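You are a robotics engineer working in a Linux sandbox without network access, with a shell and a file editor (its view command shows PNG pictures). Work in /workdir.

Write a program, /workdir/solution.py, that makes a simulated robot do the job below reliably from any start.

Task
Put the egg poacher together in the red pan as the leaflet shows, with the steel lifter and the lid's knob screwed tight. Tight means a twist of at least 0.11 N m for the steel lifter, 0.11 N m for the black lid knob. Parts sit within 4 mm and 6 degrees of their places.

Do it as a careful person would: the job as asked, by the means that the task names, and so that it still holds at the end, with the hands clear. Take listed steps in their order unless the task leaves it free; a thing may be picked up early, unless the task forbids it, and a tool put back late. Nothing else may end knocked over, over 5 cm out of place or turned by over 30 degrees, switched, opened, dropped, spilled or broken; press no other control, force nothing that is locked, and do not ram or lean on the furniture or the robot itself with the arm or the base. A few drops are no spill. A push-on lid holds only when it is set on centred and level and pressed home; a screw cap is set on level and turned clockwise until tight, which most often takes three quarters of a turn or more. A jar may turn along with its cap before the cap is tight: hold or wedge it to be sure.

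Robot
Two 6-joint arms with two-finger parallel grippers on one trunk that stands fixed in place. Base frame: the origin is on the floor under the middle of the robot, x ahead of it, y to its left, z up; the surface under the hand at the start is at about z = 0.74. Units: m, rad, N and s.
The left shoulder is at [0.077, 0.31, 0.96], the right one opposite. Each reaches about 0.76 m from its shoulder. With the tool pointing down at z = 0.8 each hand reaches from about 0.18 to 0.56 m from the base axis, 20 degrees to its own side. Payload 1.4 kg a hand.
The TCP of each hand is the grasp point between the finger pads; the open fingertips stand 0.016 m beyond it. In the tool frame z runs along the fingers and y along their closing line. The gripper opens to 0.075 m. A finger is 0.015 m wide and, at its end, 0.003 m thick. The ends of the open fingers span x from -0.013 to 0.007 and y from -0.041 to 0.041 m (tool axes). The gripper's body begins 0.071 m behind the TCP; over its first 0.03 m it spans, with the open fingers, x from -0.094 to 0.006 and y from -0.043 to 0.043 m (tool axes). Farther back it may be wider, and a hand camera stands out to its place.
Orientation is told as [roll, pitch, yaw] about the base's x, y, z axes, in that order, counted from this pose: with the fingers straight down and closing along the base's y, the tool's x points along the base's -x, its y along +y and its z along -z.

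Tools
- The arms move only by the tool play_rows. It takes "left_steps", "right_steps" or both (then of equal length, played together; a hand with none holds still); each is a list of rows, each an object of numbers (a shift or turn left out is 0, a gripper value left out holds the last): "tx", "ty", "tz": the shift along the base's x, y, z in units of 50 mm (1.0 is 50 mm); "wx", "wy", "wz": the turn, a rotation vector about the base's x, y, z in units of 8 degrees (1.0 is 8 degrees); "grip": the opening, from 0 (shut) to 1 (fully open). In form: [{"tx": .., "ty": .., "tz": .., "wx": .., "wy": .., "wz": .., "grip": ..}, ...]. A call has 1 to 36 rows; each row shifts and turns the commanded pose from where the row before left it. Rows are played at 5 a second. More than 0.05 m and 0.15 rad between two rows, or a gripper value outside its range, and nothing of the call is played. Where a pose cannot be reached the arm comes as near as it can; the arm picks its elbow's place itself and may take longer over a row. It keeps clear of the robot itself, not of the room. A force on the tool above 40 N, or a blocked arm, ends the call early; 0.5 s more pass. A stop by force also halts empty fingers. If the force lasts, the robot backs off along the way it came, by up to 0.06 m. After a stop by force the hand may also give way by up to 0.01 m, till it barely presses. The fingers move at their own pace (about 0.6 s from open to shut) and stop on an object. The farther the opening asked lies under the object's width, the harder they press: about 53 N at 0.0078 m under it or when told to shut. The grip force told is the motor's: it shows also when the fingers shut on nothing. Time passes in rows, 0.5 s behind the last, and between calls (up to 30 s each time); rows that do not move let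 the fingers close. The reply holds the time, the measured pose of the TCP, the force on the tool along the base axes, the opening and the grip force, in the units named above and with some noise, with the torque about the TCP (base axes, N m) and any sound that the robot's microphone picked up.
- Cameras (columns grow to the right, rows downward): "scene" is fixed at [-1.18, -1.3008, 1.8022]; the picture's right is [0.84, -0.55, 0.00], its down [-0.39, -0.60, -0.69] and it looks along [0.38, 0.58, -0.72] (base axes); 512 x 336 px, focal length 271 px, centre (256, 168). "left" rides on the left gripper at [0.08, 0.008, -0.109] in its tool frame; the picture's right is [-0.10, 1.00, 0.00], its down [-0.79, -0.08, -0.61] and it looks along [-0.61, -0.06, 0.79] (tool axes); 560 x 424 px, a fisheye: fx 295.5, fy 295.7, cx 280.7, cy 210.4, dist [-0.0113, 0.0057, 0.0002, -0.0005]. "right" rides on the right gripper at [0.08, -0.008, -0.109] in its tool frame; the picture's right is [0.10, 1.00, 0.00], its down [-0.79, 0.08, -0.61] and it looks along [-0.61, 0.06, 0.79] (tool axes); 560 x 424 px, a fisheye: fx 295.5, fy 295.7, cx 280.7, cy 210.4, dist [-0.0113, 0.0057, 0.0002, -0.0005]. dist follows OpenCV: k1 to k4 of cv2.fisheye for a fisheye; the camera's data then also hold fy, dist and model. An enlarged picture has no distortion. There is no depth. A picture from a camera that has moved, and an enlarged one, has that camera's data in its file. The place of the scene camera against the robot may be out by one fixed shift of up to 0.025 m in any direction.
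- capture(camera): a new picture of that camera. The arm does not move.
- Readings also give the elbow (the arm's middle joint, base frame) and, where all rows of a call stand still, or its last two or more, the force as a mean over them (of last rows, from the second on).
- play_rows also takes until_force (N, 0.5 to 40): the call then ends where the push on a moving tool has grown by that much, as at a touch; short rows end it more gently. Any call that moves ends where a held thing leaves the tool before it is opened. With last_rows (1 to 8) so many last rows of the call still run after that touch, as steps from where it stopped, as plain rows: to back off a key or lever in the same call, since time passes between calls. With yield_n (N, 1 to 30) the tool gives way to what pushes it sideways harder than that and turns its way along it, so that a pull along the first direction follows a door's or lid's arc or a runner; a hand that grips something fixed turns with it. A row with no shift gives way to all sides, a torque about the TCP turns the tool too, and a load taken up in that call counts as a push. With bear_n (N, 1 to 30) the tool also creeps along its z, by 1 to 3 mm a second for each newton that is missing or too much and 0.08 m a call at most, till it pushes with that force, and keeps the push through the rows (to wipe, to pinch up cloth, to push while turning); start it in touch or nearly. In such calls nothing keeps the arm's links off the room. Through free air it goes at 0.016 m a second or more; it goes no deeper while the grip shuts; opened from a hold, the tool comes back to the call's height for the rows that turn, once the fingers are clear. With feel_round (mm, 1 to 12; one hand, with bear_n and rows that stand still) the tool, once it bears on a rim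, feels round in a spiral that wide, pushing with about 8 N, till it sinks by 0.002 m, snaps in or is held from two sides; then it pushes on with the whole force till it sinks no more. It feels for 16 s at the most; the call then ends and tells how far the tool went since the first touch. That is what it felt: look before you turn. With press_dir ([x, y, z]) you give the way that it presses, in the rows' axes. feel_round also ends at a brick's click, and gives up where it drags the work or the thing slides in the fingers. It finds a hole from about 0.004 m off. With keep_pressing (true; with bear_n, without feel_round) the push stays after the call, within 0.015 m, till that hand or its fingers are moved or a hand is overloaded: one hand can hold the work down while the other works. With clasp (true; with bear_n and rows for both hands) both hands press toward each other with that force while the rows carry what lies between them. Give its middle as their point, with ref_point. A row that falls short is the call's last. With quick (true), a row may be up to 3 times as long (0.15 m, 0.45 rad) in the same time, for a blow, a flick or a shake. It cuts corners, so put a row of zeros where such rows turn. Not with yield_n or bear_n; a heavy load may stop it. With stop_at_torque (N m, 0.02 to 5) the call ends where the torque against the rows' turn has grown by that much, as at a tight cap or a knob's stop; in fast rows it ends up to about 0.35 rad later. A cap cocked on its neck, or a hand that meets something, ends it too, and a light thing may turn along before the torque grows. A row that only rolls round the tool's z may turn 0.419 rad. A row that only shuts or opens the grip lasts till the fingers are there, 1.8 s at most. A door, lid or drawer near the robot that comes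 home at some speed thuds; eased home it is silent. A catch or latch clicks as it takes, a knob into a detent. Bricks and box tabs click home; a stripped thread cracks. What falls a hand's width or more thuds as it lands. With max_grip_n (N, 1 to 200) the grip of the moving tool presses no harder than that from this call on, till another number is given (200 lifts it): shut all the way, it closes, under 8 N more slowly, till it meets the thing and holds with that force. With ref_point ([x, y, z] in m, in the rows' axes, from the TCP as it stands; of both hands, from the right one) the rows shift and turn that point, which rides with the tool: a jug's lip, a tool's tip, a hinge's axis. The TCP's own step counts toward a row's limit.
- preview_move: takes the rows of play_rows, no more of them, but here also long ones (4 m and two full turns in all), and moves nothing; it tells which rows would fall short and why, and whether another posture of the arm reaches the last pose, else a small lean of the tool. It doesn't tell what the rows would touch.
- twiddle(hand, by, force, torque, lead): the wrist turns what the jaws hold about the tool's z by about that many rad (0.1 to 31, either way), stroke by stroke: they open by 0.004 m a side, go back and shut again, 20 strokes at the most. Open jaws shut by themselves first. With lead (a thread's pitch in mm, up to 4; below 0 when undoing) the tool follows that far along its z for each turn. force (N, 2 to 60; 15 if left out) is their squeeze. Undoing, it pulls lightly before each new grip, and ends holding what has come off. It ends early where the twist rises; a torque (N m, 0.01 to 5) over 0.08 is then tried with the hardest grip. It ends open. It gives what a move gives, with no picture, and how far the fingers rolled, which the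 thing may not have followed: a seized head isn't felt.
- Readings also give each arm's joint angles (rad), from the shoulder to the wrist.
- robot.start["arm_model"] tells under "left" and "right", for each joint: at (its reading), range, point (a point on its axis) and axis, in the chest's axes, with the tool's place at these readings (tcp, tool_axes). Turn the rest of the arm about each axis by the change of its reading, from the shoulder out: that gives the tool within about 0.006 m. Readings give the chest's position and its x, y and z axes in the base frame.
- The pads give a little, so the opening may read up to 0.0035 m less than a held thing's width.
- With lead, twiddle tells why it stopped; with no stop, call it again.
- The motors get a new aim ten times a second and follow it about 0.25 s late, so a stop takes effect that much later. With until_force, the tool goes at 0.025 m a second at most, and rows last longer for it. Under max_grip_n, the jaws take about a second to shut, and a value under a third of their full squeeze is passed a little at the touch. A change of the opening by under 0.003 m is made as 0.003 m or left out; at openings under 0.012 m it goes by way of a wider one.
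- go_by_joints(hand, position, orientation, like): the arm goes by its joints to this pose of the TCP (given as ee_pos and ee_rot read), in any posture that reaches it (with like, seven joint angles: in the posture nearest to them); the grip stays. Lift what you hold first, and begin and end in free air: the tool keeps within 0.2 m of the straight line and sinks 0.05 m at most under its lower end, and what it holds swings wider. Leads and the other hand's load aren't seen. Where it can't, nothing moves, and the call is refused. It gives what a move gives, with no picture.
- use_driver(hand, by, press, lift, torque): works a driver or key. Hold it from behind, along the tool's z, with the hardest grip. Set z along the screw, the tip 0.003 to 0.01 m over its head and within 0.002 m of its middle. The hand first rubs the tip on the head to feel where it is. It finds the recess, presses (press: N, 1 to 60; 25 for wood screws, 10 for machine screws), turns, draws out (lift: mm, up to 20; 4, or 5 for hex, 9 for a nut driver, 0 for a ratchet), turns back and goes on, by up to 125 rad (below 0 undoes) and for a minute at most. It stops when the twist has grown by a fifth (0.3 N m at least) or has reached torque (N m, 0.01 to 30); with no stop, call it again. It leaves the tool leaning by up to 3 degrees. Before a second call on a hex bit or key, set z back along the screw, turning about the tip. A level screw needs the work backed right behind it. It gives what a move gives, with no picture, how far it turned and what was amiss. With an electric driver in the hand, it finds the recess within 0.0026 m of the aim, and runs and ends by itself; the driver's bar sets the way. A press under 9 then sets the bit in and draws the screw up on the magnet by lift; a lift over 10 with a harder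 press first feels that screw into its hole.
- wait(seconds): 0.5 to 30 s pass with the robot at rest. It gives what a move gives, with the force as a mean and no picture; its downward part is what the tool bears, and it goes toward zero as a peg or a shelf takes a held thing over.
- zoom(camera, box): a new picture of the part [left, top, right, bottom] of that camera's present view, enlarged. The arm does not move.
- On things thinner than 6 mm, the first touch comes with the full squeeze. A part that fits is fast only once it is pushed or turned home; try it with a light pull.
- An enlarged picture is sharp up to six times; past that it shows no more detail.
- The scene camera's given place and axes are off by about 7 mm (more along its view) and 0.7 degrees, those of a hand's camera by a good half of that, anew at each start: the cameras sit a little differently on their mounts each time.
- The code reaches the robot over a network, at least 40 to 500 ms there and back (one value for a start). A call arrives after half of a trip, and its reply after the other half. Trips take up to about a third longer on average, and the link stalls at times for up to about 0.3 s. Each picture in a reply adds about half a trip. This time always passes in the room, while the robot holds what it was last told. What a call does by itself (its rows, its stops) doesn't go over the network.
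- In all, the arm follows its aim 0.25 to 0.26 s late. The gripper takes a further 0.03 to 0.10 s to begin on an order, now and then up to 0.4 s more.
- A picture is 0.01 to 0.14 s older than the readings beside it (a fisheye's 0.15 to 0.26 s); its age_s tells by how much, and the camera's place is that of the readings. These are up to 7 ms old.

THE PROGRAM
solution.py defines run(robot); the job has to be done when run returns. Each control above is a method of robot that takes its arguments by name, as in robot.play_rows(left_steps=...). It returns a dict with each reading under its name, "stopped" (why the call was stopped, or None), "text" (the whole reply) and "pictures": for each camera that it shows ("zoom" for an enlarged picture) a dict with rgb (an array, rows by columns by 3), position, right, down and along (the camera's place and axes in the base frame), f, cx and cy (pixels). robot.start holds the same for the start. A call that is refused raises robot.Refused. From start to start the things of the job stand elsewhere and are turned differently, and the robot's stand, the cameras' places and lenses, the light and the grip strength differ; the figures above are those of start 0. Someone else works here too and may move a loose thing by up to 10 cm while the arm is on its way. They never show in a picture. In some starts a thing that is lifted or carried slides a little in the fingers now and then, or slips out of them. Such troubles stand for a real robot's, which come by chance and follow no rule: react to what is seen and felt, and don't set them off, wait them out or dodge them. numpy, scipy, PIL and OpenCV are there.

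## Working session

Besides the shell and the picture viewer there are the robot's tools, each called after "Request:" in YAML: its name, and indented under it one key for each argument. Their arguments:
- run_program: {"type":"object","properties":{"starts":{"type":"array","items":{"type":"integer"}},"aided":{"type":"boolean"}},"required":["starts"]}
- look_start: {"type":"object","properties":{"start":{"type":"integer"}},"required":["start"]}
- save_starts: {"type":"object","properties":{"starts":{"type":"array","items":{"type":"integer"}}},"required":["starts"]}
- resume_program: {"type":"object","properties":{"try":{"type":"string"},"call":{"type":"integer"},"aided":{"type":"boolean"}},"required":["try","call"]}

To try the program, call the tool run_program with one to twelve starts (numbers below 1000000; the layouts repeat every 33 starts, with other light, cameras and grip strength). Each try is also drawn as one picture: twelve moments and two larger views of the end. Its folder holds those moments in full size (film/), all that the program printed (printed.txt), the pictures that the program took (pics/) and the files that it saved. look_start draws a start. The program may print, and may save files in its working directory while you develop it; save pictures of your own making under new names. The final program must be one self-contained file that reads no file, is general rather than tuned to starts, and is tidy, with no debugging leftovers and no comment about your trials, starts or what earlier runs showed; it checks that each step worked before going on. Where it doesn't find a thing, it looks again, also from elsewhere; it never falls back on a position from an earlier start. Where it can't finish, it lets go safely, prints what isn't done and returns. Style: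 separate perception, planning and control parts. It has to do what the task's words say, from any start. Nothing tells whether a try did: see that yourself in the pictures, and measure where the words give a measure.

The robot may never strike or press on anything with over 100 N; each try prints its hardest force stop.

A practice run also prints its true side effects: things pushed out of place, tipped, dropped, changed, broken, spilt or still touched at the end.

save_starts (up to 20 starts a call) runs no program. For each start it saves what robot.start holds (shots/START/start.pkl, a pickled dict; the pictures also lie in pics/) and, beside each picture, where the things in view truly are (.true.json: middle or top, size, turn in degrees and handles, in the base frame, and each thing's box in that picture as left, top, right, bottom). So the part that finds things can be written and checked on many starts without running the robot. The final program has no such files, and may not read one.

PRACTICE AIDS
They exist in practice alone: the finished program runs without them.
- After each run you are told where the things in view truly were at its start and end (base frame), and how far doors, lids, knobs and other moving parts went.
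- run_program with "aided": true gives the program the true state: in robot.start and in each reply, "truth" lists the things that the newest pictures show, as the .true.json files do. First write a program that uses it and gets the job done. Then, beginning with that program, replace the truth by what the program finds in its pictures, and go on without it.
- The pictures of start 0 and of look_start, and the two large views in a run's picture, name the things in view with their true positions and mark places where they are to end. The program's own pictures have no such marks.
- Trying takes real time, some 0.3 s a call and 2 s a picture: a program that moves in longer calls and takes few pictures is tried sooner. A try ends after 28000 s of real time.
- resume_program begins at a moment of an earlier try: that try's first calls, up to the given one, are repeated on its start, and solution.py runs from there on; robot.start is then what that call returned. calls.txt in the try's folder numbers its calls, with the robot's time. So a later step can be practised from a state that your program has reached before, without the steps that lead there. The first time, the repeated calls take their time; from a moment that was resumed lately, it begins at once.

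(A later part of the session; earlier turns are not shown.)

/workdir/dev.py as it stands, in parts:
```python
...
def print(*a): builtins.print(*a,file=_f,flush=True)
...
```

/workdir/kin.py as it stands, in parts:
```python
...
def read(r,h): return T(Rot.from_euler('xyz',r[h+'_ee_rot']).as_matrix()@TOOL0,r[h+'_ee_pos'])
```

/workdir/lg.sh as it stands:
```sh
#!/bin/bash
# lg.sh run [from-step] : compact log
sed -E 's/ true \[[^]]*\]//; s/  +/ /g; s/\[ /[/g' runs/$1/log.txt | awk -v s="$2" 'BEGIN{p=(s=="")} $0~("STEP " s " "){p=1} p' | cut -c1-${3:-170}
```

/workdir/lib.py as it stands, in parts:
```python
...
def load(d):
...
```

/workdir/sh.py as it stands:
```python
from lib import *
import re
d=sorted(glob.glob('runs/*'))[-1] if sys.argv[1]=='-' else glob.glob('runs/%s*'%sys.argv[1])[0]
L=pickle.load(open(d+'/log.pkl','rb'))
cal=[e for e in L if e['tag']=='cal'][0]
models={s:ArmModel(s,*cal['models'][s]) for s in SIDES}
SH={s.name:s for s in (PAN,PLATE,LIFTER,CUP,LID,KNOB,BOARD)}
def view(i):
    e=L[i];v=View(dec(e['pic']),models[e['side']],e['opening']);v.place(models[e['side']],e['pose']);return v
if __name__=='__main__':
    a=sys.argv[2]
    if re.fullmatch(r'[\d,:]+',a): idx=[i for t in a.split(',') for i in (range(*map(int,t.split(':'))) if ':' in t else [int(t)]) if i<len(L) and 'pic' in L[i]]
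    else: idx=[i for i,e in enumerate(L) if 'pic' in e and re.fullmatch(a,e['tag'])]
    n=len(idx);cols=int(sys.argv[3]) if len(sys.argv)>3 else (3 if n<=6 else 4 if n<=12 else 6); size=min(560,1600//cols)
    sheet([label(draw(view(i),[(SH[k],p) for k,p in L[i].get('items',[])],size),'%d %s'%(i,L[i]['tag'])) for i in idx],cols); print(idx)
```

```bash
cd /workdir; ./lg.sh 040_start70 | awk '/STEP 6 /{p=1} p{print; n++} n>22{exit}' | cut -c1-175; echo; ./lg.sh 040_start69 | awk '/STEP 2 /{p=1} /STEP 5 /{exit} p{print}' | cut -c1-175
```

```text
[484 842s] STEP 6 put a cup in m0 cpu 100 mem 410
[484 842s] PICK cup [0.271, -0.1, 0.767] y108 t17 cost 6.2
 watch pan 0.72
 #89 fit cup s0.80 moved [-0. -0. -0. -0. 0. -0.] y108.5 t16.5 y111 t17 err [-4.7 -7.7 2.3]
 #90 refind cup s0.80 [0.271, -0.101, 0.769] y108 t17 y111 t17 err [-4.7 -7.7 2.3]
 #91 fit cup s0.80 moved [-1. -1.7 -0.8 -0.2 -0.3 -0.2] y108.2 t16.9 y111 t17 err [-5.8 -9.2 1.4]
 approached [0. 1.3 -1.2 0.2 0. -0. ] F [-0.1 -0.7 1.4]
 #92 held cup s0.74 moved [2. 0.6 -0. -0.5 -0.1 1. ] y109.4 t16.7 y113 t17 err [-4.7 -8.9 0.6]
 picked left grip0 pitch -1 w 0.0152 F [0.9 0.3 0.1] q [-1.13 0.64 1.63 0.65 -0.13 0.1 ]
 placing goal [0.439, -0.012, 0.756] tilt 0 q [-0.62 1.04 0.97 1.16 0.02 -1.39]
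[512 888s] STOPPED stopped in row 6 (left hand): the held thing left the tool; the commanded pose is now the measured one
Mishap: stopped in row 6 (left hand): the held thing left the tool; the commanded pose is now the measured one.
[512 888s] STEP 7 put a cup in m1 cpu 109 mem 410
 TEXT ['heard: thud']
 search cup s0.60 [0.36, -0.149, 0.783] y74 t179 2 cpu 137
 refit pan 5 0.79
 refit glass lid 5 0.7
 refit cup 0 0.0
 refit cup 5 0.73
 refit lid knob 5 0.81
 look_at cup right [0.377, -0.145, 0.869] q [0.47 0.38 1.8 0.73 0.01 0.2 ]
 #116 refind cup s0.00 [0.36, -0.149, 0.783] y74 t179 y91 t0 err [-11.4 -10. 10. ]
 look_at cup right [0.359, -0.152, 0.869] q [0.5 0.32 1.88 0.73 -0.06 -0.28]

[105 176s] STEP 2 set the steel lifter on its stud m0 cpu 65 mem 375
[105 176s] PICK steel lifter [0.362, -0.026, 0.751] y-166 t81 cost 18.4
 watch cup 0.8
 #37 fit steel lifter s0.66 moved [0. -0. -0. -0. 0. -0.] y-162.6 t84.6 y8 t81 err [7.6 0.1 -10.5]
 #38 refind steel lifter s0.68 [0.363, -0.029, 0.742] y-163 t85 y8 t81 err [7.6 0.1 -10.5]
 watch pan 0.71
 watch cup 0.65
 watch cup 0.74
 #40 fit steel lifter s0.68 moved [-0.4 -0.1 0.3 -0. 0.2 0.1] y-166.3 t81.1 y8 t81 err [7.1 4. -1.4]
 #41 refind steel lifter s0.69 [0.362, -0.025, 0.751] y-166 t81 y8 t81 err [7.1 4. -1.4]
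 watch cup 0.79
 #43 fit steel lifter s0.66 moved [0. -0. -0. 0. -0. -0.1] y-160.8 t85.7 y8 t81 err [8.1 0.3 -11.9]
 #44 refind steel lifter s0.68 [0.363, -0.029, 0.74] y-161 t86 y8 t81 err [8.1 0.3 -11.9]
 #45 fit steel lifter s0.26 moved [-6.9 2.8 -0.8 -0.1 0.4 -0. ] y-161.8 t85.3 y8 t81 err [1.3 3.1 -12.6]
Mishap: the steel lifter isn't where it was expected.
[119 225s] STEP 3 set the steel lifter on its stud m1 cpu 74 mem 377
 refit pan 5 0.73
 refit glass lid 5 0.69
 refit cup 5 0.7
 refit cup 5 0.78
 refit cup 5 0.71
 refit cup 5 0.78
 refit lid knob 5 0.75
 refit steel lifter 5 0.37
 search steel lifter s0.58 [0.363, -0.026, 0.753] y-175 t85 9 cpu 103
 look_at steel lifter right [0.367, -0.03, 0.824] q [0.72 0.82 1.3 1.06 -0.01 -0.08]
 #69 fit steel lifter s0.70 moved [-0. -0. 0.1 0. -0. 0. ] y-173.4 t80.8 y8 t81 err [7.9 5.7 -0.7]
 #70 refind steel lifter s0.70 [0.363, -0.023, 0.751] y-173 t81 y8 t81 err [7.9 5.7 -0.7]
[167 337s] PICK steel lifter [0.363, -0.023, 0.751] y-173 t81 cost 18.0
 watch cup 0.78
 #72 fit steel lifter s0.67 moved [0. -0. -0. 0. -0.1 -0.1] y-175.0 t84.8 y8 t81 err [7.9 -0.2 -10.7]
 #73 refind steel lifter s0.68 [0.363, -0.029, 0.741] y-175 t85 y8 t81 err [7.9 -0.2 -10.7]
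 watch pan 0.74
 watch cup 0.68
 #75 fit steel lifter s0.68 moved [-1.7 -0.3 1.3 -0. 0. -0. ] y-173.8 t81.2 y8 t81 err [7.4 3.9 -1.5]
 #76 refind steel lifter s0.66 [0.362, -0.025, 0.751] y-174 t81 y8 t81 err [7.4 3.9 -1.5]
 watch cup 0.8
 #78 fit steel lifter s0.68 moved [0.2 -0.5 4.7 0.1 -1. -0.3] y-174.0 t80.7 y8 t81 err [7.3 -0.5 -0.4]
 #79 refind steel lifter s0.65 [0.362, -0.03, 0.752] y-174 t81 y8 t81 err [7.3 -0.5 -0.4]
 #80 fit steel lifter s0.67 moved [-0. 0.1 -1. -0. 0.1 0.1] y-173.9 t80.6 y8 t81 err [7.3 -0.5 -1.3]
 approached [-0.2 0.4 -0. -0.2 -0.1 0. ] F [0.3 0.6 0.7]
 #81 held steel lifter s0.78 moved [0.9 -0.9 0.6 0. -0.4 -0.1] y-179.4 t80.4 y4 t80 err [7.6 -0.2 0.2]
 picked left grip0 pitch 50 w 0.0222 F [0.1 -0.2 -0.3] q [-1.14 0.75 1.86 0.39 -0.49 1.91]
 placing stop [0.588, 0.212, 0.75] tilt 0 q [-0.05 0.79 1.75 -0.15 0.5 0.47]
 watch pan 0.72
 #83 held steel lifter s0.69 moved [-1. -0.4 -0.8 -0.1 0. 0. ] y-40.9 t0.8 y139 t1 err [6.4 3.4 0.2]
 approached [0.2 0. -0.6 0.2 0.3 0.1] F [-0.1 0.7 -1.7]
 down -0.3 [-1.4 -0.3 0.3 -0.1 0.2 0.1] F [0.3 0. -0.4]
[232 443s] PICK steel lifter [0.588, 0.212, 0.767] y-41 t0 cost 1.2
 #85 fit steel lifter s0.70 moved [0. 0. -0.1 0. 0. -0. ] y-41.4 t1.8 y139 t0 err [5.2 3.2 1. ]
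 #86 refind steel lifter s0.70 [0.586, 0.212, 0.768] y-41 t2 y139 t0 err [5.2 3.2 1. ]
 #87 fit steel lifter s0.76 moved [0.2 -0.4 -0.1 -0.3 -0.4 0.1] y-41.4 t1.4 y139 t0 err [5.3 2.9 0.9]
 approached [-0.3 0. -1. -0.2 0.2 -0. ] F [-0.3 -0.2 0.1]
 #88 held steel lifter s0.71 moved [1.2 0.7 0.5 1.5 -1.3 -0.1] y-41.3 t2.2 y139 t2 err [5.9 4. 1.1]
 picked left grip0 pitch 24 w 0.0225 F [0.7 0.4 -1. ] q [-0.18 0.98 1.16 0.63 -0.03 -0.05]
 placing goal [0.54, 0.042, 0.789] tilt 0 q [-0.5 0.99 1.02 0.73 -0.03 -0.15]
 watch cup 0.73
 #90 held steel lifter s0.72 moved [-0.1 -0.2 0.1 -0.1 -0.1 0. ] y-54.5 t0.8 y126 t1 err [6.5 1.8 1.6]
 #91 fit cup plate s0.80 moved [-0.1 -1.2 0. -0.1 -0.4 -0.3] y-0.1 t0.4 y-91 t0 err [6.9 2. 0.8]
 approached [1.6 -0.6 2.8 -0.1 -0.2 -0. ] F [-0.6 1. -0.8]
 #92 held steel lifter s0.70 moved [-0. 0.1 -0.2 -0.1 0. -0. ] y-54.5 t0.3 y126 t0 err [6.6 3.5 1.1]
 #93 fit cup plate s0.79 moved [0.7 1.4 -0. 0.1 -0.4 0.1] y-0.0 t0.4 y-91 t0 err [7.6 3.4 0.8]
 approached [0.3 -0.2 0.2 0. -0. -0. ] F [0.8 0.2 -0.5]
 down -0.3 [-0.1 -0.3 0. 0.1 -0.2 -0.1] F [0.6 0.6 1.3]
 #94 fit cup plate s0.78 moved [0.6 -0.1 0.7 0.1 -1.1 0.2] y0.2 t1.1 y-91 t0 err [7.1 3.3 1.5]
 #95 fit steel lifter s0.78 moved [0.4 -0. 0.5 0.1 0.1 -0. ] y-54.6 t0.1 y126 t0 err [7.1 3.3 1.9]
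 MISFIT steel lifter [-0.3 0.1 -0.2 0.1 0.1 0. ]
[296 515s] STEP 4 screw the steel lifter tight m0 cpu 116 mem 416
 #97 fit cup plate s0.78 moved [-0.5 0.3 -0. 0.1 0.1 -0.7] y-0.5 t0.1 y-91 t0 err [6.8 3.6 1.5]
 #98 fit steel lifter s0.78 moved [-0.1 0.1 -0.7 0. 0. 0. ] y-0.5 t0.0 y126 t0 err [6.8 3.7 1.2]
 approached [0.9 -0.7 1.6 0.3 0.2 -0.3] F [-0.1 -0.5 -1. ]
 stroke True yaw -155 -> 96 F [-1.7 0.9 9.1] Mz 0.05 w 0.0225
 stroke True yaw -155 -> 96 F [-0.1 0.3 9.7] Mz 0.01 w 0.0225
 stroke True yaw -155 -> 95 F [-1.3 0.9 9.3] Mz 0.0 w 0.0225
 #99 fit steel lifter s0.76 moved [-0.4 -1. -0.4 -0.4 -0.2 0. ] y-0.5 t0.4 y157 t0 err [7.4 1.9 1.8]
 stroke True yaw -155 -> 95 F [-0.7 0.5 8.8] Mz 0.01 w 0.0222
 stroke True yaw -155 -> 95 F [-0.1 1.4 10.9] Mz 0.01 w 0.0222
 stroke True yaw -155 -> 96 F [-1.6 0.5 9.4] Mz 0.04 w 0.0225
 #100 fit steel lifter s0.77 moved [1.1 -2.5 -0.8 -0.5 -0.2 0. ] y-0.5 t0.5 y-171 t0 err [7.5 0.4 2. ]
 stroke True yaw -155 -> 96 F [-1.1 1.4 10.8] Mz -0.01 w 0.0225
 stroke True yaw -155 -> 96 F [-0.7 0.1 10.4] Mz 0.01 w 0.0225
 stroke True yaw -155 -> 96 F [-1.5 1.3 10.9] Mz -0.02 w 0.0219
 #101 fit steel lifter s0.74 moved [0.4 -2.3 -0.8 -0.5 -0.1 0. ] y-0.5 t0.5 y-138 t0 err [6.9 0.1 2.2]
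 stroke True yaw -155 -> 96 F [-1.5 1.4 9.1] Mz 0.02 w 0.0222
 stroke True yaw -155 -> 96 F [-2.6 0.8 9.7] Mz 0.03 w 0.0222
 stroke True yaw -155 -> 96 F [-2.3 0.9 10.3] Mz 0.0 w 0.0222
 #102 fit steel lifter s0.77 moved [0.8 -1.9 -1. -0.5 -0.1 0. ] y-0.5 t0.5 y-107 t0 err [6.8 0.2 2.2]
 stroke True yaw -155 -> 96 F [-0.8 1.9 10. ] Mz -0.07 w 0.0225
 stroke True yaw -155 -> 96 F [0. 1.5 9.2] Mz 0.02 w 0.0222
 stroke True yaw -155 -> 96 F [-1. 1. 10.1] Mz -0.01 w 0.0225
 #103 fit steel lifter s0.75 moved [-0.3 -1.4 -0.8 -0.5 -0.1 0. ] y-0.5 t0.5 y-77 t0 err [6.5 -0.3 1.4]
 stroke True yaw -155 -> 96 F [-1.2 0.6 9.9] Mz 0.02 w 0.0222
 stroke True yaw -155 -> 96 F [-0.8 1. 9.9] Mz 0.0 w 0.0222
 stroke True yaw -155 -> 96 F [-1.8 0.9 8.9] Mz 0.03 w 0.0222
 #104 fit steel lifter s0.77 moved [1. -2.1 -1. -0.5 -0.1 0. ] y-0.5 t0.5 y-44 t0 err [6.5 -0.3 1.3]
 stroke True yaw -155 -> 95 F [-1.3 2.1 9.7] Mz 0.01 w 0.0219
 stroke False yaw -155 -> 117 F [0.3 -1.1 1.5] Mz 0.03 w 0.0222
 stroke False yaw -155 -> -156 F [-1. 1.6 -1.5] Mz 0.0 w 0.0222
 #105 fit cup plate s0.76 moved [2.2 2.9 1. 0.8 -0.3 -4.8] y-5.3 t0.8 y-96 t0 err [6.5 4.3 2.4]
 #106 fit steel lifter s0.79 moved [0.3 0.2 -0.9 0.2 -0.4 -0. ] y-5.3 t0.5 y121 t0 err [6.9 4.5 2.3]
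 MISFIT steel lifter [0.3 0.2 -6.7 0.2 -0.4 0. ]
```

```bash
cd /workdir; ./lg.sh 040_start72 | awk '/STEP 2 /{p=1} /STEP 6 /{exit} p{print}' | grep -v "refit\|watch" | cut -c1-175; echo;  ./lg.sh 040_start74 | awk '/STEP 2 /{p=1} /STEP 3 /{exit} p{print}' | grep -v "refit\|watch" | cut -c1-175
```

```text
[107 174s] STEP 2 set the steel lifter on its stud m0 cpu 68 mem 413
[107 174s] PICK steel lifter [0.481, 0.354, 0.762] y-0 t91 cost 27.5
 #39 fit steel lifter s0.54 moved [-0.3 -0.1 0.2 -0. 0.1 -0. ] y0.9 t91.3 y108 t91 err [6.3 -11.1 -0.7]
 #40 refind steel lifter s0.55 [0.478, 0.358, 0.761] y1 t91 y108 t91 err [6.3 -11.1 -0.7]
 #41 fit steel lifter s0.59 moved [1.1 -2.2 -0.9 0. -0. -0.3] y0.7 t91.3 y108 t91 err [7.4 -13.2 -1.6]
 approached [0.6 0.2 0.2 0.1 0.1 -0.1] F [-0.4 -0.5 -0.5]
Mishap: the fingers missed the steel lifter.
[130 205s] STEP 3 set the steel lifter on its stud m1 cpu 73 mem 413
 search cup s0.67 [0.281, 0.359, 0.771] y17 t4 4 cpu 99
 search steel lifter s0.63 [0.478, 0.353, 0.761] y12 t93 9 cpu 123
 look_at cup left [0.307, 0.353, 0.857] q [0.21 0.21 2.1 0.85 -0.01 0.25]
 #65 fit cup s0.86 moved [0. -0. -0. -0. 0. -0.] y19.2 t0.7 y21 t0 err [9. -8.5 -1.3]
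 #66 refind cup s0.86 [0.282, 0.359, 0.772] y19 t1 y21 t0 err [9. -8.5 -1.3]
 look_at steel lifter left [0.49, 0.349, 0.849] q [0.14 0.72 1.37 0.92 -0.04 -0.07]
 #67 fit steel lifter s0.66 moved [-0.1 0. 0.1 -0. 0. 0.1] y12.7 t91.2 y-85 t91 err [9.8 -14.2 -0.2]
 #68 refind steel lifter s0.65 [0.48, 0.353, 0.762] y13 t91 y-85 t91 err [9.8 -14.2 -0.2]
[180 319s] PICK steel lifter [0.48, 0.353, 0.762] y13 t91 cost 25.3
 #70 fit steel lifter s0.65 moved [-0.4 0. 0.3 0. -0.1 0.2] y12.7 t91.9 y-85 t91 err [8. -13.8 -1. ]
 #71 refind steel lifter s0.65 [0.478, 0.353, 0.761] y13 t92 y-85 t91 err [8. -13.8 -1. ]
 #72 fit steel lifter s0.04 moved [-4.2 3.5 1. -0. 0. -0.2] y12.4 t91.9 y69 t91 err [-69.3 -6.3 -0. ]
Mishap: the steel lifter isn't where it was expected.
[185 328s] STEP 4 set the steel lifter on its stud m2 cpu 129 mem 429
 search cup s0.69 [0.281, 0.359, 0.772] y17 t4 3 cpu 152
 search steel lifter s0.68 [0.552, 0.348, 0.76] y145 t90 9 cpu 179
 look_at cup left [0.284, 0.355, 0.847] q [0.27 0.16 2.21 0.8 -0.01 0.05]
 #96 fit cup s0.87 moved [0. 0. -0. 0. 0. 0.] y19.4 t0.2 y21 t0 err [8.7 -8.4 -1.1]
 #97 refind cup s0.87 [0.282, 0.36, 0.772] y19 t0 y21 t0 err [8.7 -8.4 -1.1]
 look_at steel lifter left [0.546, 0.345, 0.848] q [0.12 0.78 1.28 0.78 0.09 0.4 ]
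 #98 fit steel lifter s0.75 moved [0.1 -0. -0.1 -0. -0. 0. ] y-19.3 t91.5 y69 t91 err [9.2 -16.4 0.7]
 #99 refind steel lifter s0.75 [0.552, 0.347, 0.763] y-19 t92 y69 t91 err [9.2 -16.4 0.7]
[235 438s] PICK steel lifter [0.552, 0.347, 0.763] y-19 t92 cost 24.5
 #101 fit steel lifter s0.78 moved [-0. 0. 0. 0. 0. 0.] y-19.4 t91.6 y69 t91 err [8.5 -15. 0.1]
 #102 refind steel lifter s0.78 [0.552, 0.348, 0.762] y-19 t92 y69 t91 err [8.5 -15. 0.1]
 #103 fit steel lifter s0.69 moved [-0.2 -0.1 -0.8 0.1 0.1 0. ] y-19.2 t91.5 y69 t91 err [8.4 -15.1 -0.7]
 approached [-0.3 0. -0.3 -0. -0. 0.2] F [-0.8 -0.1 -0.2]
 #104 held steel lifter s0.67 moved [0.8 0.3 -0.2 0. 0.1 0.3] y-32.8 t90.9 y69 t91 err [8.4 -14.9 -0.1]
 picked left grip0 pitch -45 w 0.0224 F [0.2 -0.2 -0.4] q [0.24 0.65 1.96 -0.15 0.4 0.51]
 placing stop [0.382, 0.368, 0.75] tilt 0 q [0.73 0.72 2.12 0.47 0.75 -1.3 ]
 #106 held steel lifter s0.63 moved [0.5 -0.6 0.3 0.3 0.3 -0. ] y-59.0 t2.1 y-122 t2 err [9.4 -11.2 0.4]
 approached [0.3 0.1 -0.1 0.1 -0.1 0.1] F [0. 0.6 0.1]
 down -0.5 [-0.4 -0.8 0.2 0. -0.1 -0.1] F [0.4 -1. 0.2]
[281 496s] PICK steel lifter [0.382, 0.368, 0.767] y-58 t0 cost 1.9
 #108 fit steel lifter s0.56 moved [-1.4 0.2 3.2 -0.4 -0.2 0.1] y-58.0 t1.7 y-121 t0 err [9.2 -10.9 -0.2]
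 #109 refind steel lifter s0.58 [0.381, 0.368, 0.767] y-58 t2 y-121 t0 err [9.2 -10.9 -0.2]
 #110 fit steel lifter s0.63 moved [0.5 -0.1 -0.5 -0.3 -1.2 0. ] y-58.0 t0.5 y-121 t0 err [9.4 -11. -0.7]
 approached [0.4 -0. 0.1 0.1 0.1 0. ] F [-0.1 1.1 -0.4]
 #111 held steel lifter s0.60 moved [0.4 0.1 -0.2 0.7 0.1 -0. ] y-58.0 t1.4 y-121 t1 err [9.9 -10.9 -1.1]
 picked left grip0 pitch 15 w 0.0225 F [-0.2 1.1 0. ] q [0.22 0.4 2.14 0.39 -0.03 0.06]
 placing goal [0.479, 0.141, 0.787] tilt 0 q [-0.34 0.74 1.48 0.7 -0.02 -0.04]
 #113 held steel lifter s0.64 moved [-0.2 0.4 0.3 -0. -0.3 0. ] y-84.3 t0.6 y-147 t1 err [3. -15.2 0. ]
 #114 fit cup plate s0.81 moved [0.1 -0.2 0.7 0. -0.3 3.2] y-1.0 t0.3 y-89 t0 err [3.6 -15.3 -0.4]
 approached [-0.2 -0.2 -0.2 -0. 0. 0.2] F [-0.7 1. -0.6]
 #115 held steel lifter s0.67 moved [0.8 1.4 0.2 -0. -0. -0. ] y-84.3 t0.0 y-147 t0 err [4.1 -14.2 0.2]
 #116 fit cup plate s0.81 moved [0.1 0. 0.1 -0.1 -0.4 -0. ] y-1.0 t0.4 y-89 t0 err [3.6 -15.3 -0.3]
 approached [-0.5 0.2 -0.5 0.3 0.2 -0.2] F [0.1 0.8 -1.3]
 down 0.1 [0.1 0.2 0.7 0.3 0.1 -0.1] F [-0.2 0.3 -0.9]
 #117 fit cup plate s0.79 moved [-0.1 -1.1 0.3 -0.2 -0.9 0.3] y-0.7 t0.9 y-89 t0 err [3.5 -15.4 0. ]
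 #118 fit steel lifter s0.78 moved [-0.3 -0.9 0.2 0.1 0.1 -0. ] y-84.5 t0.1 y-148 t0 err [3.4 -15.3 0.5]
 MISFIT steel lifter [-0.2 0.2 -0.1 0.1 0.1 0. ]
[330 554s] STEP 5 screw the steel lifter tight m0 cpu 190 mem 449
 #120 fit cup plate s0.85 moved [0.8 1.5 0.1 -0.1 -0.6 0.2] y-0.5 t0.6 y-89 t0 err [4.3 -13.9 0.1]
 #121 fit steel lifter s0.74 moved [-0. 0.1 0.2 0. 0. -0. ] y-0.5 t0.0 y-148 t0 err [4.4 -13.8 0.8]
 approached [0.3 0.2 -0.1 -0.1 -0.2 0.2] F [-0.4 -0.4 0.9]
 stroke True yaw -125 -> 95 F [-1.4 0.5 8.1] Mz 0.04 w 0.0224
 stroke True yaw -125 -> 96 F [-0.2 0.2 10.1] Mz 0.05 w 0.0222
 stroke True yaw -125 -> 96 F [0. -1. 8.4] Mz 0.03 w 0.0224
 #122 fit steel lifter s0.73 moved [0.7 -0. -1.5 0. -0.2 0. ] y-0.5 t0.2 y153 t0 err [5.1 -14.8 0.3]
 stroke True yaw -125 -> 96 F [-3.2 0.2 7.9] Mz 0.02 w 0.0224
 stroke True yaw -125 -> 95 F [-0.3 1.5 8.8] Mz 0.03 w 0.0224
 stroke True yaw -125 -> 95 F [-0.8 -0.4 8.8] Mz -0.05 w 0.0224
 #123 fit steel lifter s0.70 moved [0.4 -0.6 -0.8 0.1 -0.2 0. ] y-0.5 t0.2 y94 t0 err [4.5 -15.4 0.5]
 stroke True yaw -125 -> 96 F [-0.1 -1.1 8.4] Mz 0.04 w 0.0224
 stroke True yaw -125 -> 95 F [0.2 -0.3 8.4] Mz 0.01 w 0.0224
 stroke True yaw -125 -> 96 F [0.7 0. 10.7] Mz 0.05 w 0.0222
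 #124 fit steel lifter s0.72 moved [0.6 -0.4 -1.2 0. -0.2 0. ] y-0.5 t0.2 y36 t0 err [4.1 -14.8 0.4]
 stroke True yaw -125 -> 95 F [-0.1 -0.3 7.3] Mz 0.01 w 0.0224
 stroke True yaw -125 -> 95 F [-1.1 -0.2 9.4] Mz 0.01 w 0.0224
 stroke True yaw -125 -> 95 F [0.2 -0.5 8.4] Mz -0.02 w 0.0224
 #125 fit steel lifter s0.70 moved [0.4 0.2 -1.2 0.1 -0.2 0. ] y-0.5 t0.2 y-23 t0 err [4.5 -14.5 1.1]
 stroke True yaw -125 -> 96 F [0.5 -0.9 10.8] Mz 0.0 w 0.0224
 stroke True yaw -125 -> 96 F [0.6 0.1 9.3] Mz 0.03 w 0.0224
 stroke True yaw -125 -> 96 F [0.4 -0.5 8.6] Mz -0.01 w 0.0224
 #126 fit steel lifter s0.68 moved [0.1 -0.2 -1.1 -0. -0.2 -0. ] y-0.5 t0.2 y-81 t0 err [4.6 -14.7 1. ]
 stroke False yaw -125 -> 175 F [0. -0.5 -0.1] Mz -0.01 w 0.0224
 stroke False yaw -125 -> -126 F [1.2 -0.1 -0.2] Mz 0.0 w 0.0224
 #127 fit cup plate s0.84 moved [-0.7 -0.6 -0. 0.3 -0.9 2. ] y1.5 t1.0 y-87 t0 err [3.7 -14.3 0.1]
 #128 fit steel lifter s0.71 moved [-0.1 -0.2 -0.4 -0.1 0. -0. ] y1.5 t0.1 y-142 t0 err [3.8 -14.4 0.6]
 MISFIT steel lifter [-0.1 -0.2 -6.1 -0.1 0. 0. ]

[84 167s] STEP 2 set the steel lifter on its stud m0 cpu 66 mem 410
[84 167s] PICK steel lifter [0.424, 0.217, 0.751] y-102 t81 cost 34.7
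 #39 fit steel lifter s0.70 moved [-0. -0. 0.1 -0. 0. -0. ] y-101.6 t80.5 y84 t81 err [-2.7 3.4 -0.8]
 #40 refind steel lifter s0.71 [0.424, 0.217, 0.751] y-102 t80 y84 t81 err [-2.7 3.4 -0.8]
 #41 fit steel lifter s0.62 moved [-1. -0.9 0. 0.3 -0. -0.2] y-101.9 t80.8 y84 t81 err [-3.8 2.5 -0.9]
 approached [0.2 -0. -0.3 0.1 0.2 0.1] F [-0.1 0. -0.3]
 #42 held steel lifter s0.67 moved [0.2 1.4 0.5 0.3 -0. 0.1] y-102.2 t80.8 y86 t81 err [-3. 2.9 -0.1]
 picked left grip0 pitch -85 w 0.0223 F [-1.1 -0.6 0.1] q [-0.11 0.44 2.22 0.22 0.06 -1.57]
 placing stop [0.487, 0.283, 0.762] tilt 90 q [-0.06 0.79 1.54 0.73 0.03 0.65]
 #44 held steel lifter s0.76 moved [-1.2 1.2 -0.7 -0. -0. 0.1] y52.1 t90.0 y-127 t90 err [-3.3 3.5 0. ]
 approached [-0.3 -0. -0.7 0.1 -0.2 -0. ] F [0. -0.2 -0.4]
 down -0.4 [-1. 0.1 0.8 0. 0.3 0. ] F [-0.3 0.4 0.4]
[121 225s] PICK steel lifter [0.474, 0.294, 0.762] y52 t90 cost 18.5
 #46 fit steel lifter s0.56 moved [-0.2 0.2 0.2 -0.1 -0.1 0.1] y0.3 t113.2 y-13 t81 err [1.7 -3.4 -12. ]
 #47 refind steel lifter s0.57 [0.482, 0.29, 0.75] y0 t113 y-13 t81 err [1.7 -3.4 -12. ]
 #48 fit steel lifter s0.52 LOOSE 0.14 moved [1.1 -0.1 -15.3 19.3 17.7 -4.3] y55.0 t87.3 y-13 t81 err [2.6 -1.5 -19.8]
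 TEXT ['left hand out of reach, approached as far as the arm can: row 1 (row 1: joint 4 at its end (1 is at the shoulder); short by 0.013 m and 0.035 rad)']
 TEXT ['left hand out of reach, approached as far as the arm can: row 1 (row 1: joint 4 at its end (1 is at the shoulder); short by 0.014 m and 0.035 rad)']
 TEXT ['left hand out of reach, approached as far as the arm can: row 1 (row 1: joint 4 at its end (1 is at the shoulder); short by 0.015 m and 0.035 rad)']
 TEXT ['left hand out of reach, approached as far as the arm can: row 1 (row 1: joint 4 at its end (1 is at the shoulder); short by 0.014 m and 0.035 rad)']
 TEXT ['left hand out of reach, approached as far as the arm can: row 1 (row 1: joint 4 at its end (1 is at the shoulder); short by 0.014 m and 0.035 rad)']
 TEXT ['left hand out of reach, approached as far as the arm can: row 1 (row 1: joint 4 at its end (1 is at the shoulder); short by 0.015 m and 0.035 rad)']
 TEXT ['left hand out of reach, approached as far as the arm can: row 1 (row 1: joint 4 at its end (1 is at the shoulder); short by 0.015 m and 0.035 rad)']
 TEXT ['left hand out of reach, approached as far as the arm can: row 1 (row 1: joint 4 at its end (1 is at the shoulder); short by 0.018 m and 0.035 rad)']
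 approached [-10.7 0.3 18.8 -1. -9.3 -0.5] F [1.4 -1.5 6.3]
 #49 held steel lifter s0.55 LOOSE 0.01 moved [-5.1 5.2 8.8 -2.8 -4.3 9.5] y53.7 t91.2 y-123 t90 err [-0.9 5.9 -14.3]
 picked left grip1 pitch -116 w 0.0168 F [2.9 -1.7 8.1] q [-0.22 1.4 0.56 1.52 -0.34 0.3 ]
 placing stop [0.42, 0.326, 0.762] tilt 90 q [-0.17 0.96 1.39 1.12 -0.33 0.78]
 #51 held steel lifter s0.71 LOOSE 0.50 moved [-0.4 -0.1 9.7 0.1 0.1 -0.4] y59.7 t87.7 y-131 t86 err [-4.9 3.3 -3.8]
 approached [0. 0.1 -0.6 -0.1 0.1 0. ] F [0.4 -0.5 -0.4]
 down -2.3 [-0.5 -1. -1.1 -0.2 -0.1 -0.2] F [-0.4 -0.5 -1.1]
[164 287s] PICK steel lifter [0.41, 0.34, 0.762] y36 t90 cost 19.3
 #53 fit steel lifter s0.65 moved [-0.2 0.2 0.2 0. 0. -0. ] y82.3 t81.2 y-123 t81 err [-3.8 1.9 -0.7]
 #54 refind steel lifter s0.65 [0.41, 0.337, 0.761] y82 t81 y-123 t81 err [-3.8 1.9 -0.7]
 #55 fit steel lifter s0.66 moved [-0.3 1.1 -2. 0.6 0.4 -0.2] y84.3 t80.5 y-123 t81 err [-4. 3. -2.5]
 approached [0.4 -0.1 -0.3 -0.2 0.4 -0.1] F [-0.5 0. 0.3]
 #56 held steel lifter s0.69 moved [1.4 0.3 0.6 -0. -0.1 0.5] y84.9 t80.4 y-124 t81 err [-4.1 1.8 -1.8]
 picked left grip0 pitch 55 w 0.0225 F [0.2 -0.4 -0.6] q [0.45 0.51 2.2 0.35 0.41 -1.72]
 placing stop [0.488, 0.298, 0.75] tilt 0 q [0.13 0.54 2.4 -0.7 0.41 0.36]
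 #58 held steel lifter s0.73 moved [0.1 1.1 -1.3 -0.1 -0.3 -0. ] y-32.1 t0.9 y132 t2 err [-4. 0.4 -0.8]
 approached [-0.1 -0.2 0.3 -0.3 -0.1 -0.2] F [1. -0.2 -0.6]
 down -1.1 [-1. 0.9 -0.8 0. -0. 0.3] F [-0.1 0.6 -0.3]
[202 349s] PICK steel lifter [0.488, 0.298, 0.767] y-31 t0 cost 0.3
 #60 fit steel lifter s0.63 moved [-0.3 -0. 0.6 -0.1 -0.3 0. ] y-31.4 t1.6 y133 t0 err [-3.3 3.2 -0.7]
 #61 refind steel lifter s0.63 [0.488, 0.301, 0.766] y-31 t2 y133 t0 err [-3.3 3.2 -0.7]
 #62 fit steel lifter s0.62 moved [0.2 1. 0.2 -0. -1.2 -0. ] y-31.4 t0.4 y133 t0 err [-3.4 4.2 -0.5]
 approached [0. -0.3 0.3 -0.1 0. -0.1] F [-0.3 0.4 0.8]
 #63 held steel lifter s0.55 moved [-0.3 0. 0.8 -0.9 -0.8 0. ] y-31.5 t0.9 y133 t1 err [-3.5 3.2 1. ]
 picked left grip0 pitch 14 w 0.0225 F [-1.1 -0.1 -0.4] q [-0.01 0.71 1.62 0.55 0. 0.09]
 placing goal [0.483, 0.093, 0.789] tilt 0 q [-0.48 0.84 1.28 0.76 -0.01 0.09]
 #65 held steel lifter s0.64 moved [-0.4 -0.3 -0.5 0.3 0.7 -0. ] y-57.3 t0.2 y107 t0 err [-1.6 2.2 0.7]
 #66 fit cup plate s0.82 moved [-0.7 -1. -0.8 -0.2 -0.3 0.3] y0.6 t0.4 y-90 t0 err [-1.3 2.4 -0.2]
 approached [-0. -0. 0.3 0.2 0. 0.2] F [1. -1.7 -0.9]
 #67 held steel lifter s0.64 moved [0. 0.2 -0.2 -0. -0.1 -0. ] y-57.4 t0.3 y107 t0 err [-1.2 2.5 0.4]
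 #68 fit cup plate s0.81 moved [0.3 0.2 0.3 -0.2 -0.3 -0.1] y0.5 t0.4 y-90 t0 err [-1. 2.6 0.1]
 approached [0.2 -0.4 0.2 0.1 0.3 -0. ] F [-0.7 0.1 -1.4]
 down -0.5 [1.1 -0.4 -0.1 -0.1 -0.1 0.1] F [-0.1 0.5 0.4]
 #69 fit cup plate s0.79 moved [0.7 -1.1 0.1 -0.2 -0.4 0. ] y0.6 t0.4 y-90 t0 err [-1.3 2.5 0.2]
 #70 fit steel lifter s0.77 moved [0.8 -1. 0.2 0.1 0.1 -0. ] y-57.5 t0.2 y106 t0 err [-1.1 2.4 0.8]
 MISFIT steel lifter [0.1 0.1 0. 0.1 0.1 -0. ]
```

```bash
cd /workdir; export OMP_NUM_THREADS=1 OPENBLAS_NUM_THREADS=1; ls runs/040_start72; python3 sh.py 040_start74 44,46,47,48,49,51 3; cp v/a.png v/b.png; python3 sh.py 040_start72 39,41,67,70,72,103 3; ./lg.sh 040_start72 | grep -B14 DRAGGED | cut -c1-150; cat > t76.py <<'EOF'
from lib import *
for d in sorted(glob.glob('runs/03[2569]_*')+glob.glob('runs/04*')):
    L=pickle.load(open(d+'/log.pkl','rb')); P=[]; 
    for e in L:
        t=e.get('truth')
        if t and 'red poacher pan' in t: P.append(t['red poacher pan'][0]['centre'][:2])
    txt=open(d+'/printed.txt').read()
    if P: print(d[5:],((P[-1]-P[0])*1000).round(),'slides',txt.count('DRAGGED'),end='; ')
EOF
python3 t76.py
```

```text
calls.txt
film
film.png
log.pkl
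log.txt
pics
printed.txt
solution.py
[44, 46, 47, 48, 49, 51]
[39, 41, 67, 70, 72, 103]
 placing goal [0.481, 0.142, 0.801] tilt 0 q [0.84 0.88 1.22 0.2 -0.01 -0.02]
 #216 held glass lid s0.68 moved [-0. -0.5 0.1 -0.1 0.1 0. ] y39.6 t1.0 y-54 t1 err [3. -11.5 0.1]
 #217 fit pan s0.72 moved [0.5 2.6 1.3 0.1 -0.4 -0.2] y-4.4 t0.4 y-93 t0 err [3.2 -10.4 0.9]
 approached [0.5 0.8 0.4 -0.1 0. 0.1] F [-0.2 0.6 0.1]
 #218 held glass lid s0.70 moved [-0.2 -0.1 0.3 0.1 0.1 -0. ] y39.7 t0.1 y-54 t0 err [3.7 -11.8 1.6]
 #219 fit pan s0.71 moved [0.4 -0.4 1. 0.2 -0.4 -0. ] y-4.4 t0.4 y-93 t0 err [3.6 -10.8 2. ]
 approached [-0.1 -0.2 0.4 0.1 0.1 0.1] F [0.6 -0.4 1.7]
 down -2.5 [0.8 -0.5 -1.2 0. 0.1 -0. ] F [0.3 -0.1 2.6]
 #220 fit pan s0.77 moved [-0.8 -1.4 -0.8 -0.1 0. -0.1] y-4.5 t0.1 y-93 t0 err [3.1 -12. 1.2]
 #221 fit glass lid s0.70 moved [0.2 -0.2 -0.7 -0.4 0.4 -0. ] y39.5 t0.5 y-55 t0 err [3.2 -12.8 0.2]
 MISFIT glass lid [1. 1.2 0.1 -0.4 0.4 0. ]
[911 1386s] STEP 13 set the knob on its stud m0 cpu 243 mem 449
 #223 fit glass lid s0.81 moved [2.4 -1.2 -0.3 -0.1 -0.1 0. ] y-4.5 t0.1 y-55 t0 err [4.4 -15.3 -0.2]
 approached [-0.2 -0.3 -0.8 0. -0.3 0.1] F [-0.3 -0.7 0.9]
 DRAGGED [4.4 -1.9 -0. -0.7 -0.9 -0.3] F [-1.4 0.1 -1.3]Traceback (most recent call last):
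  File "/workdir/t76.py", line 8, in <module>
    if P: print(d[5:],((P[-1]-P[0])*1000).round(),'slides',txt.count('DRAGGED'),end='; ')
                        ~~~~~^~~~~
TypeError: unsupported operand type(s) for -: 'list' and 'list'
```

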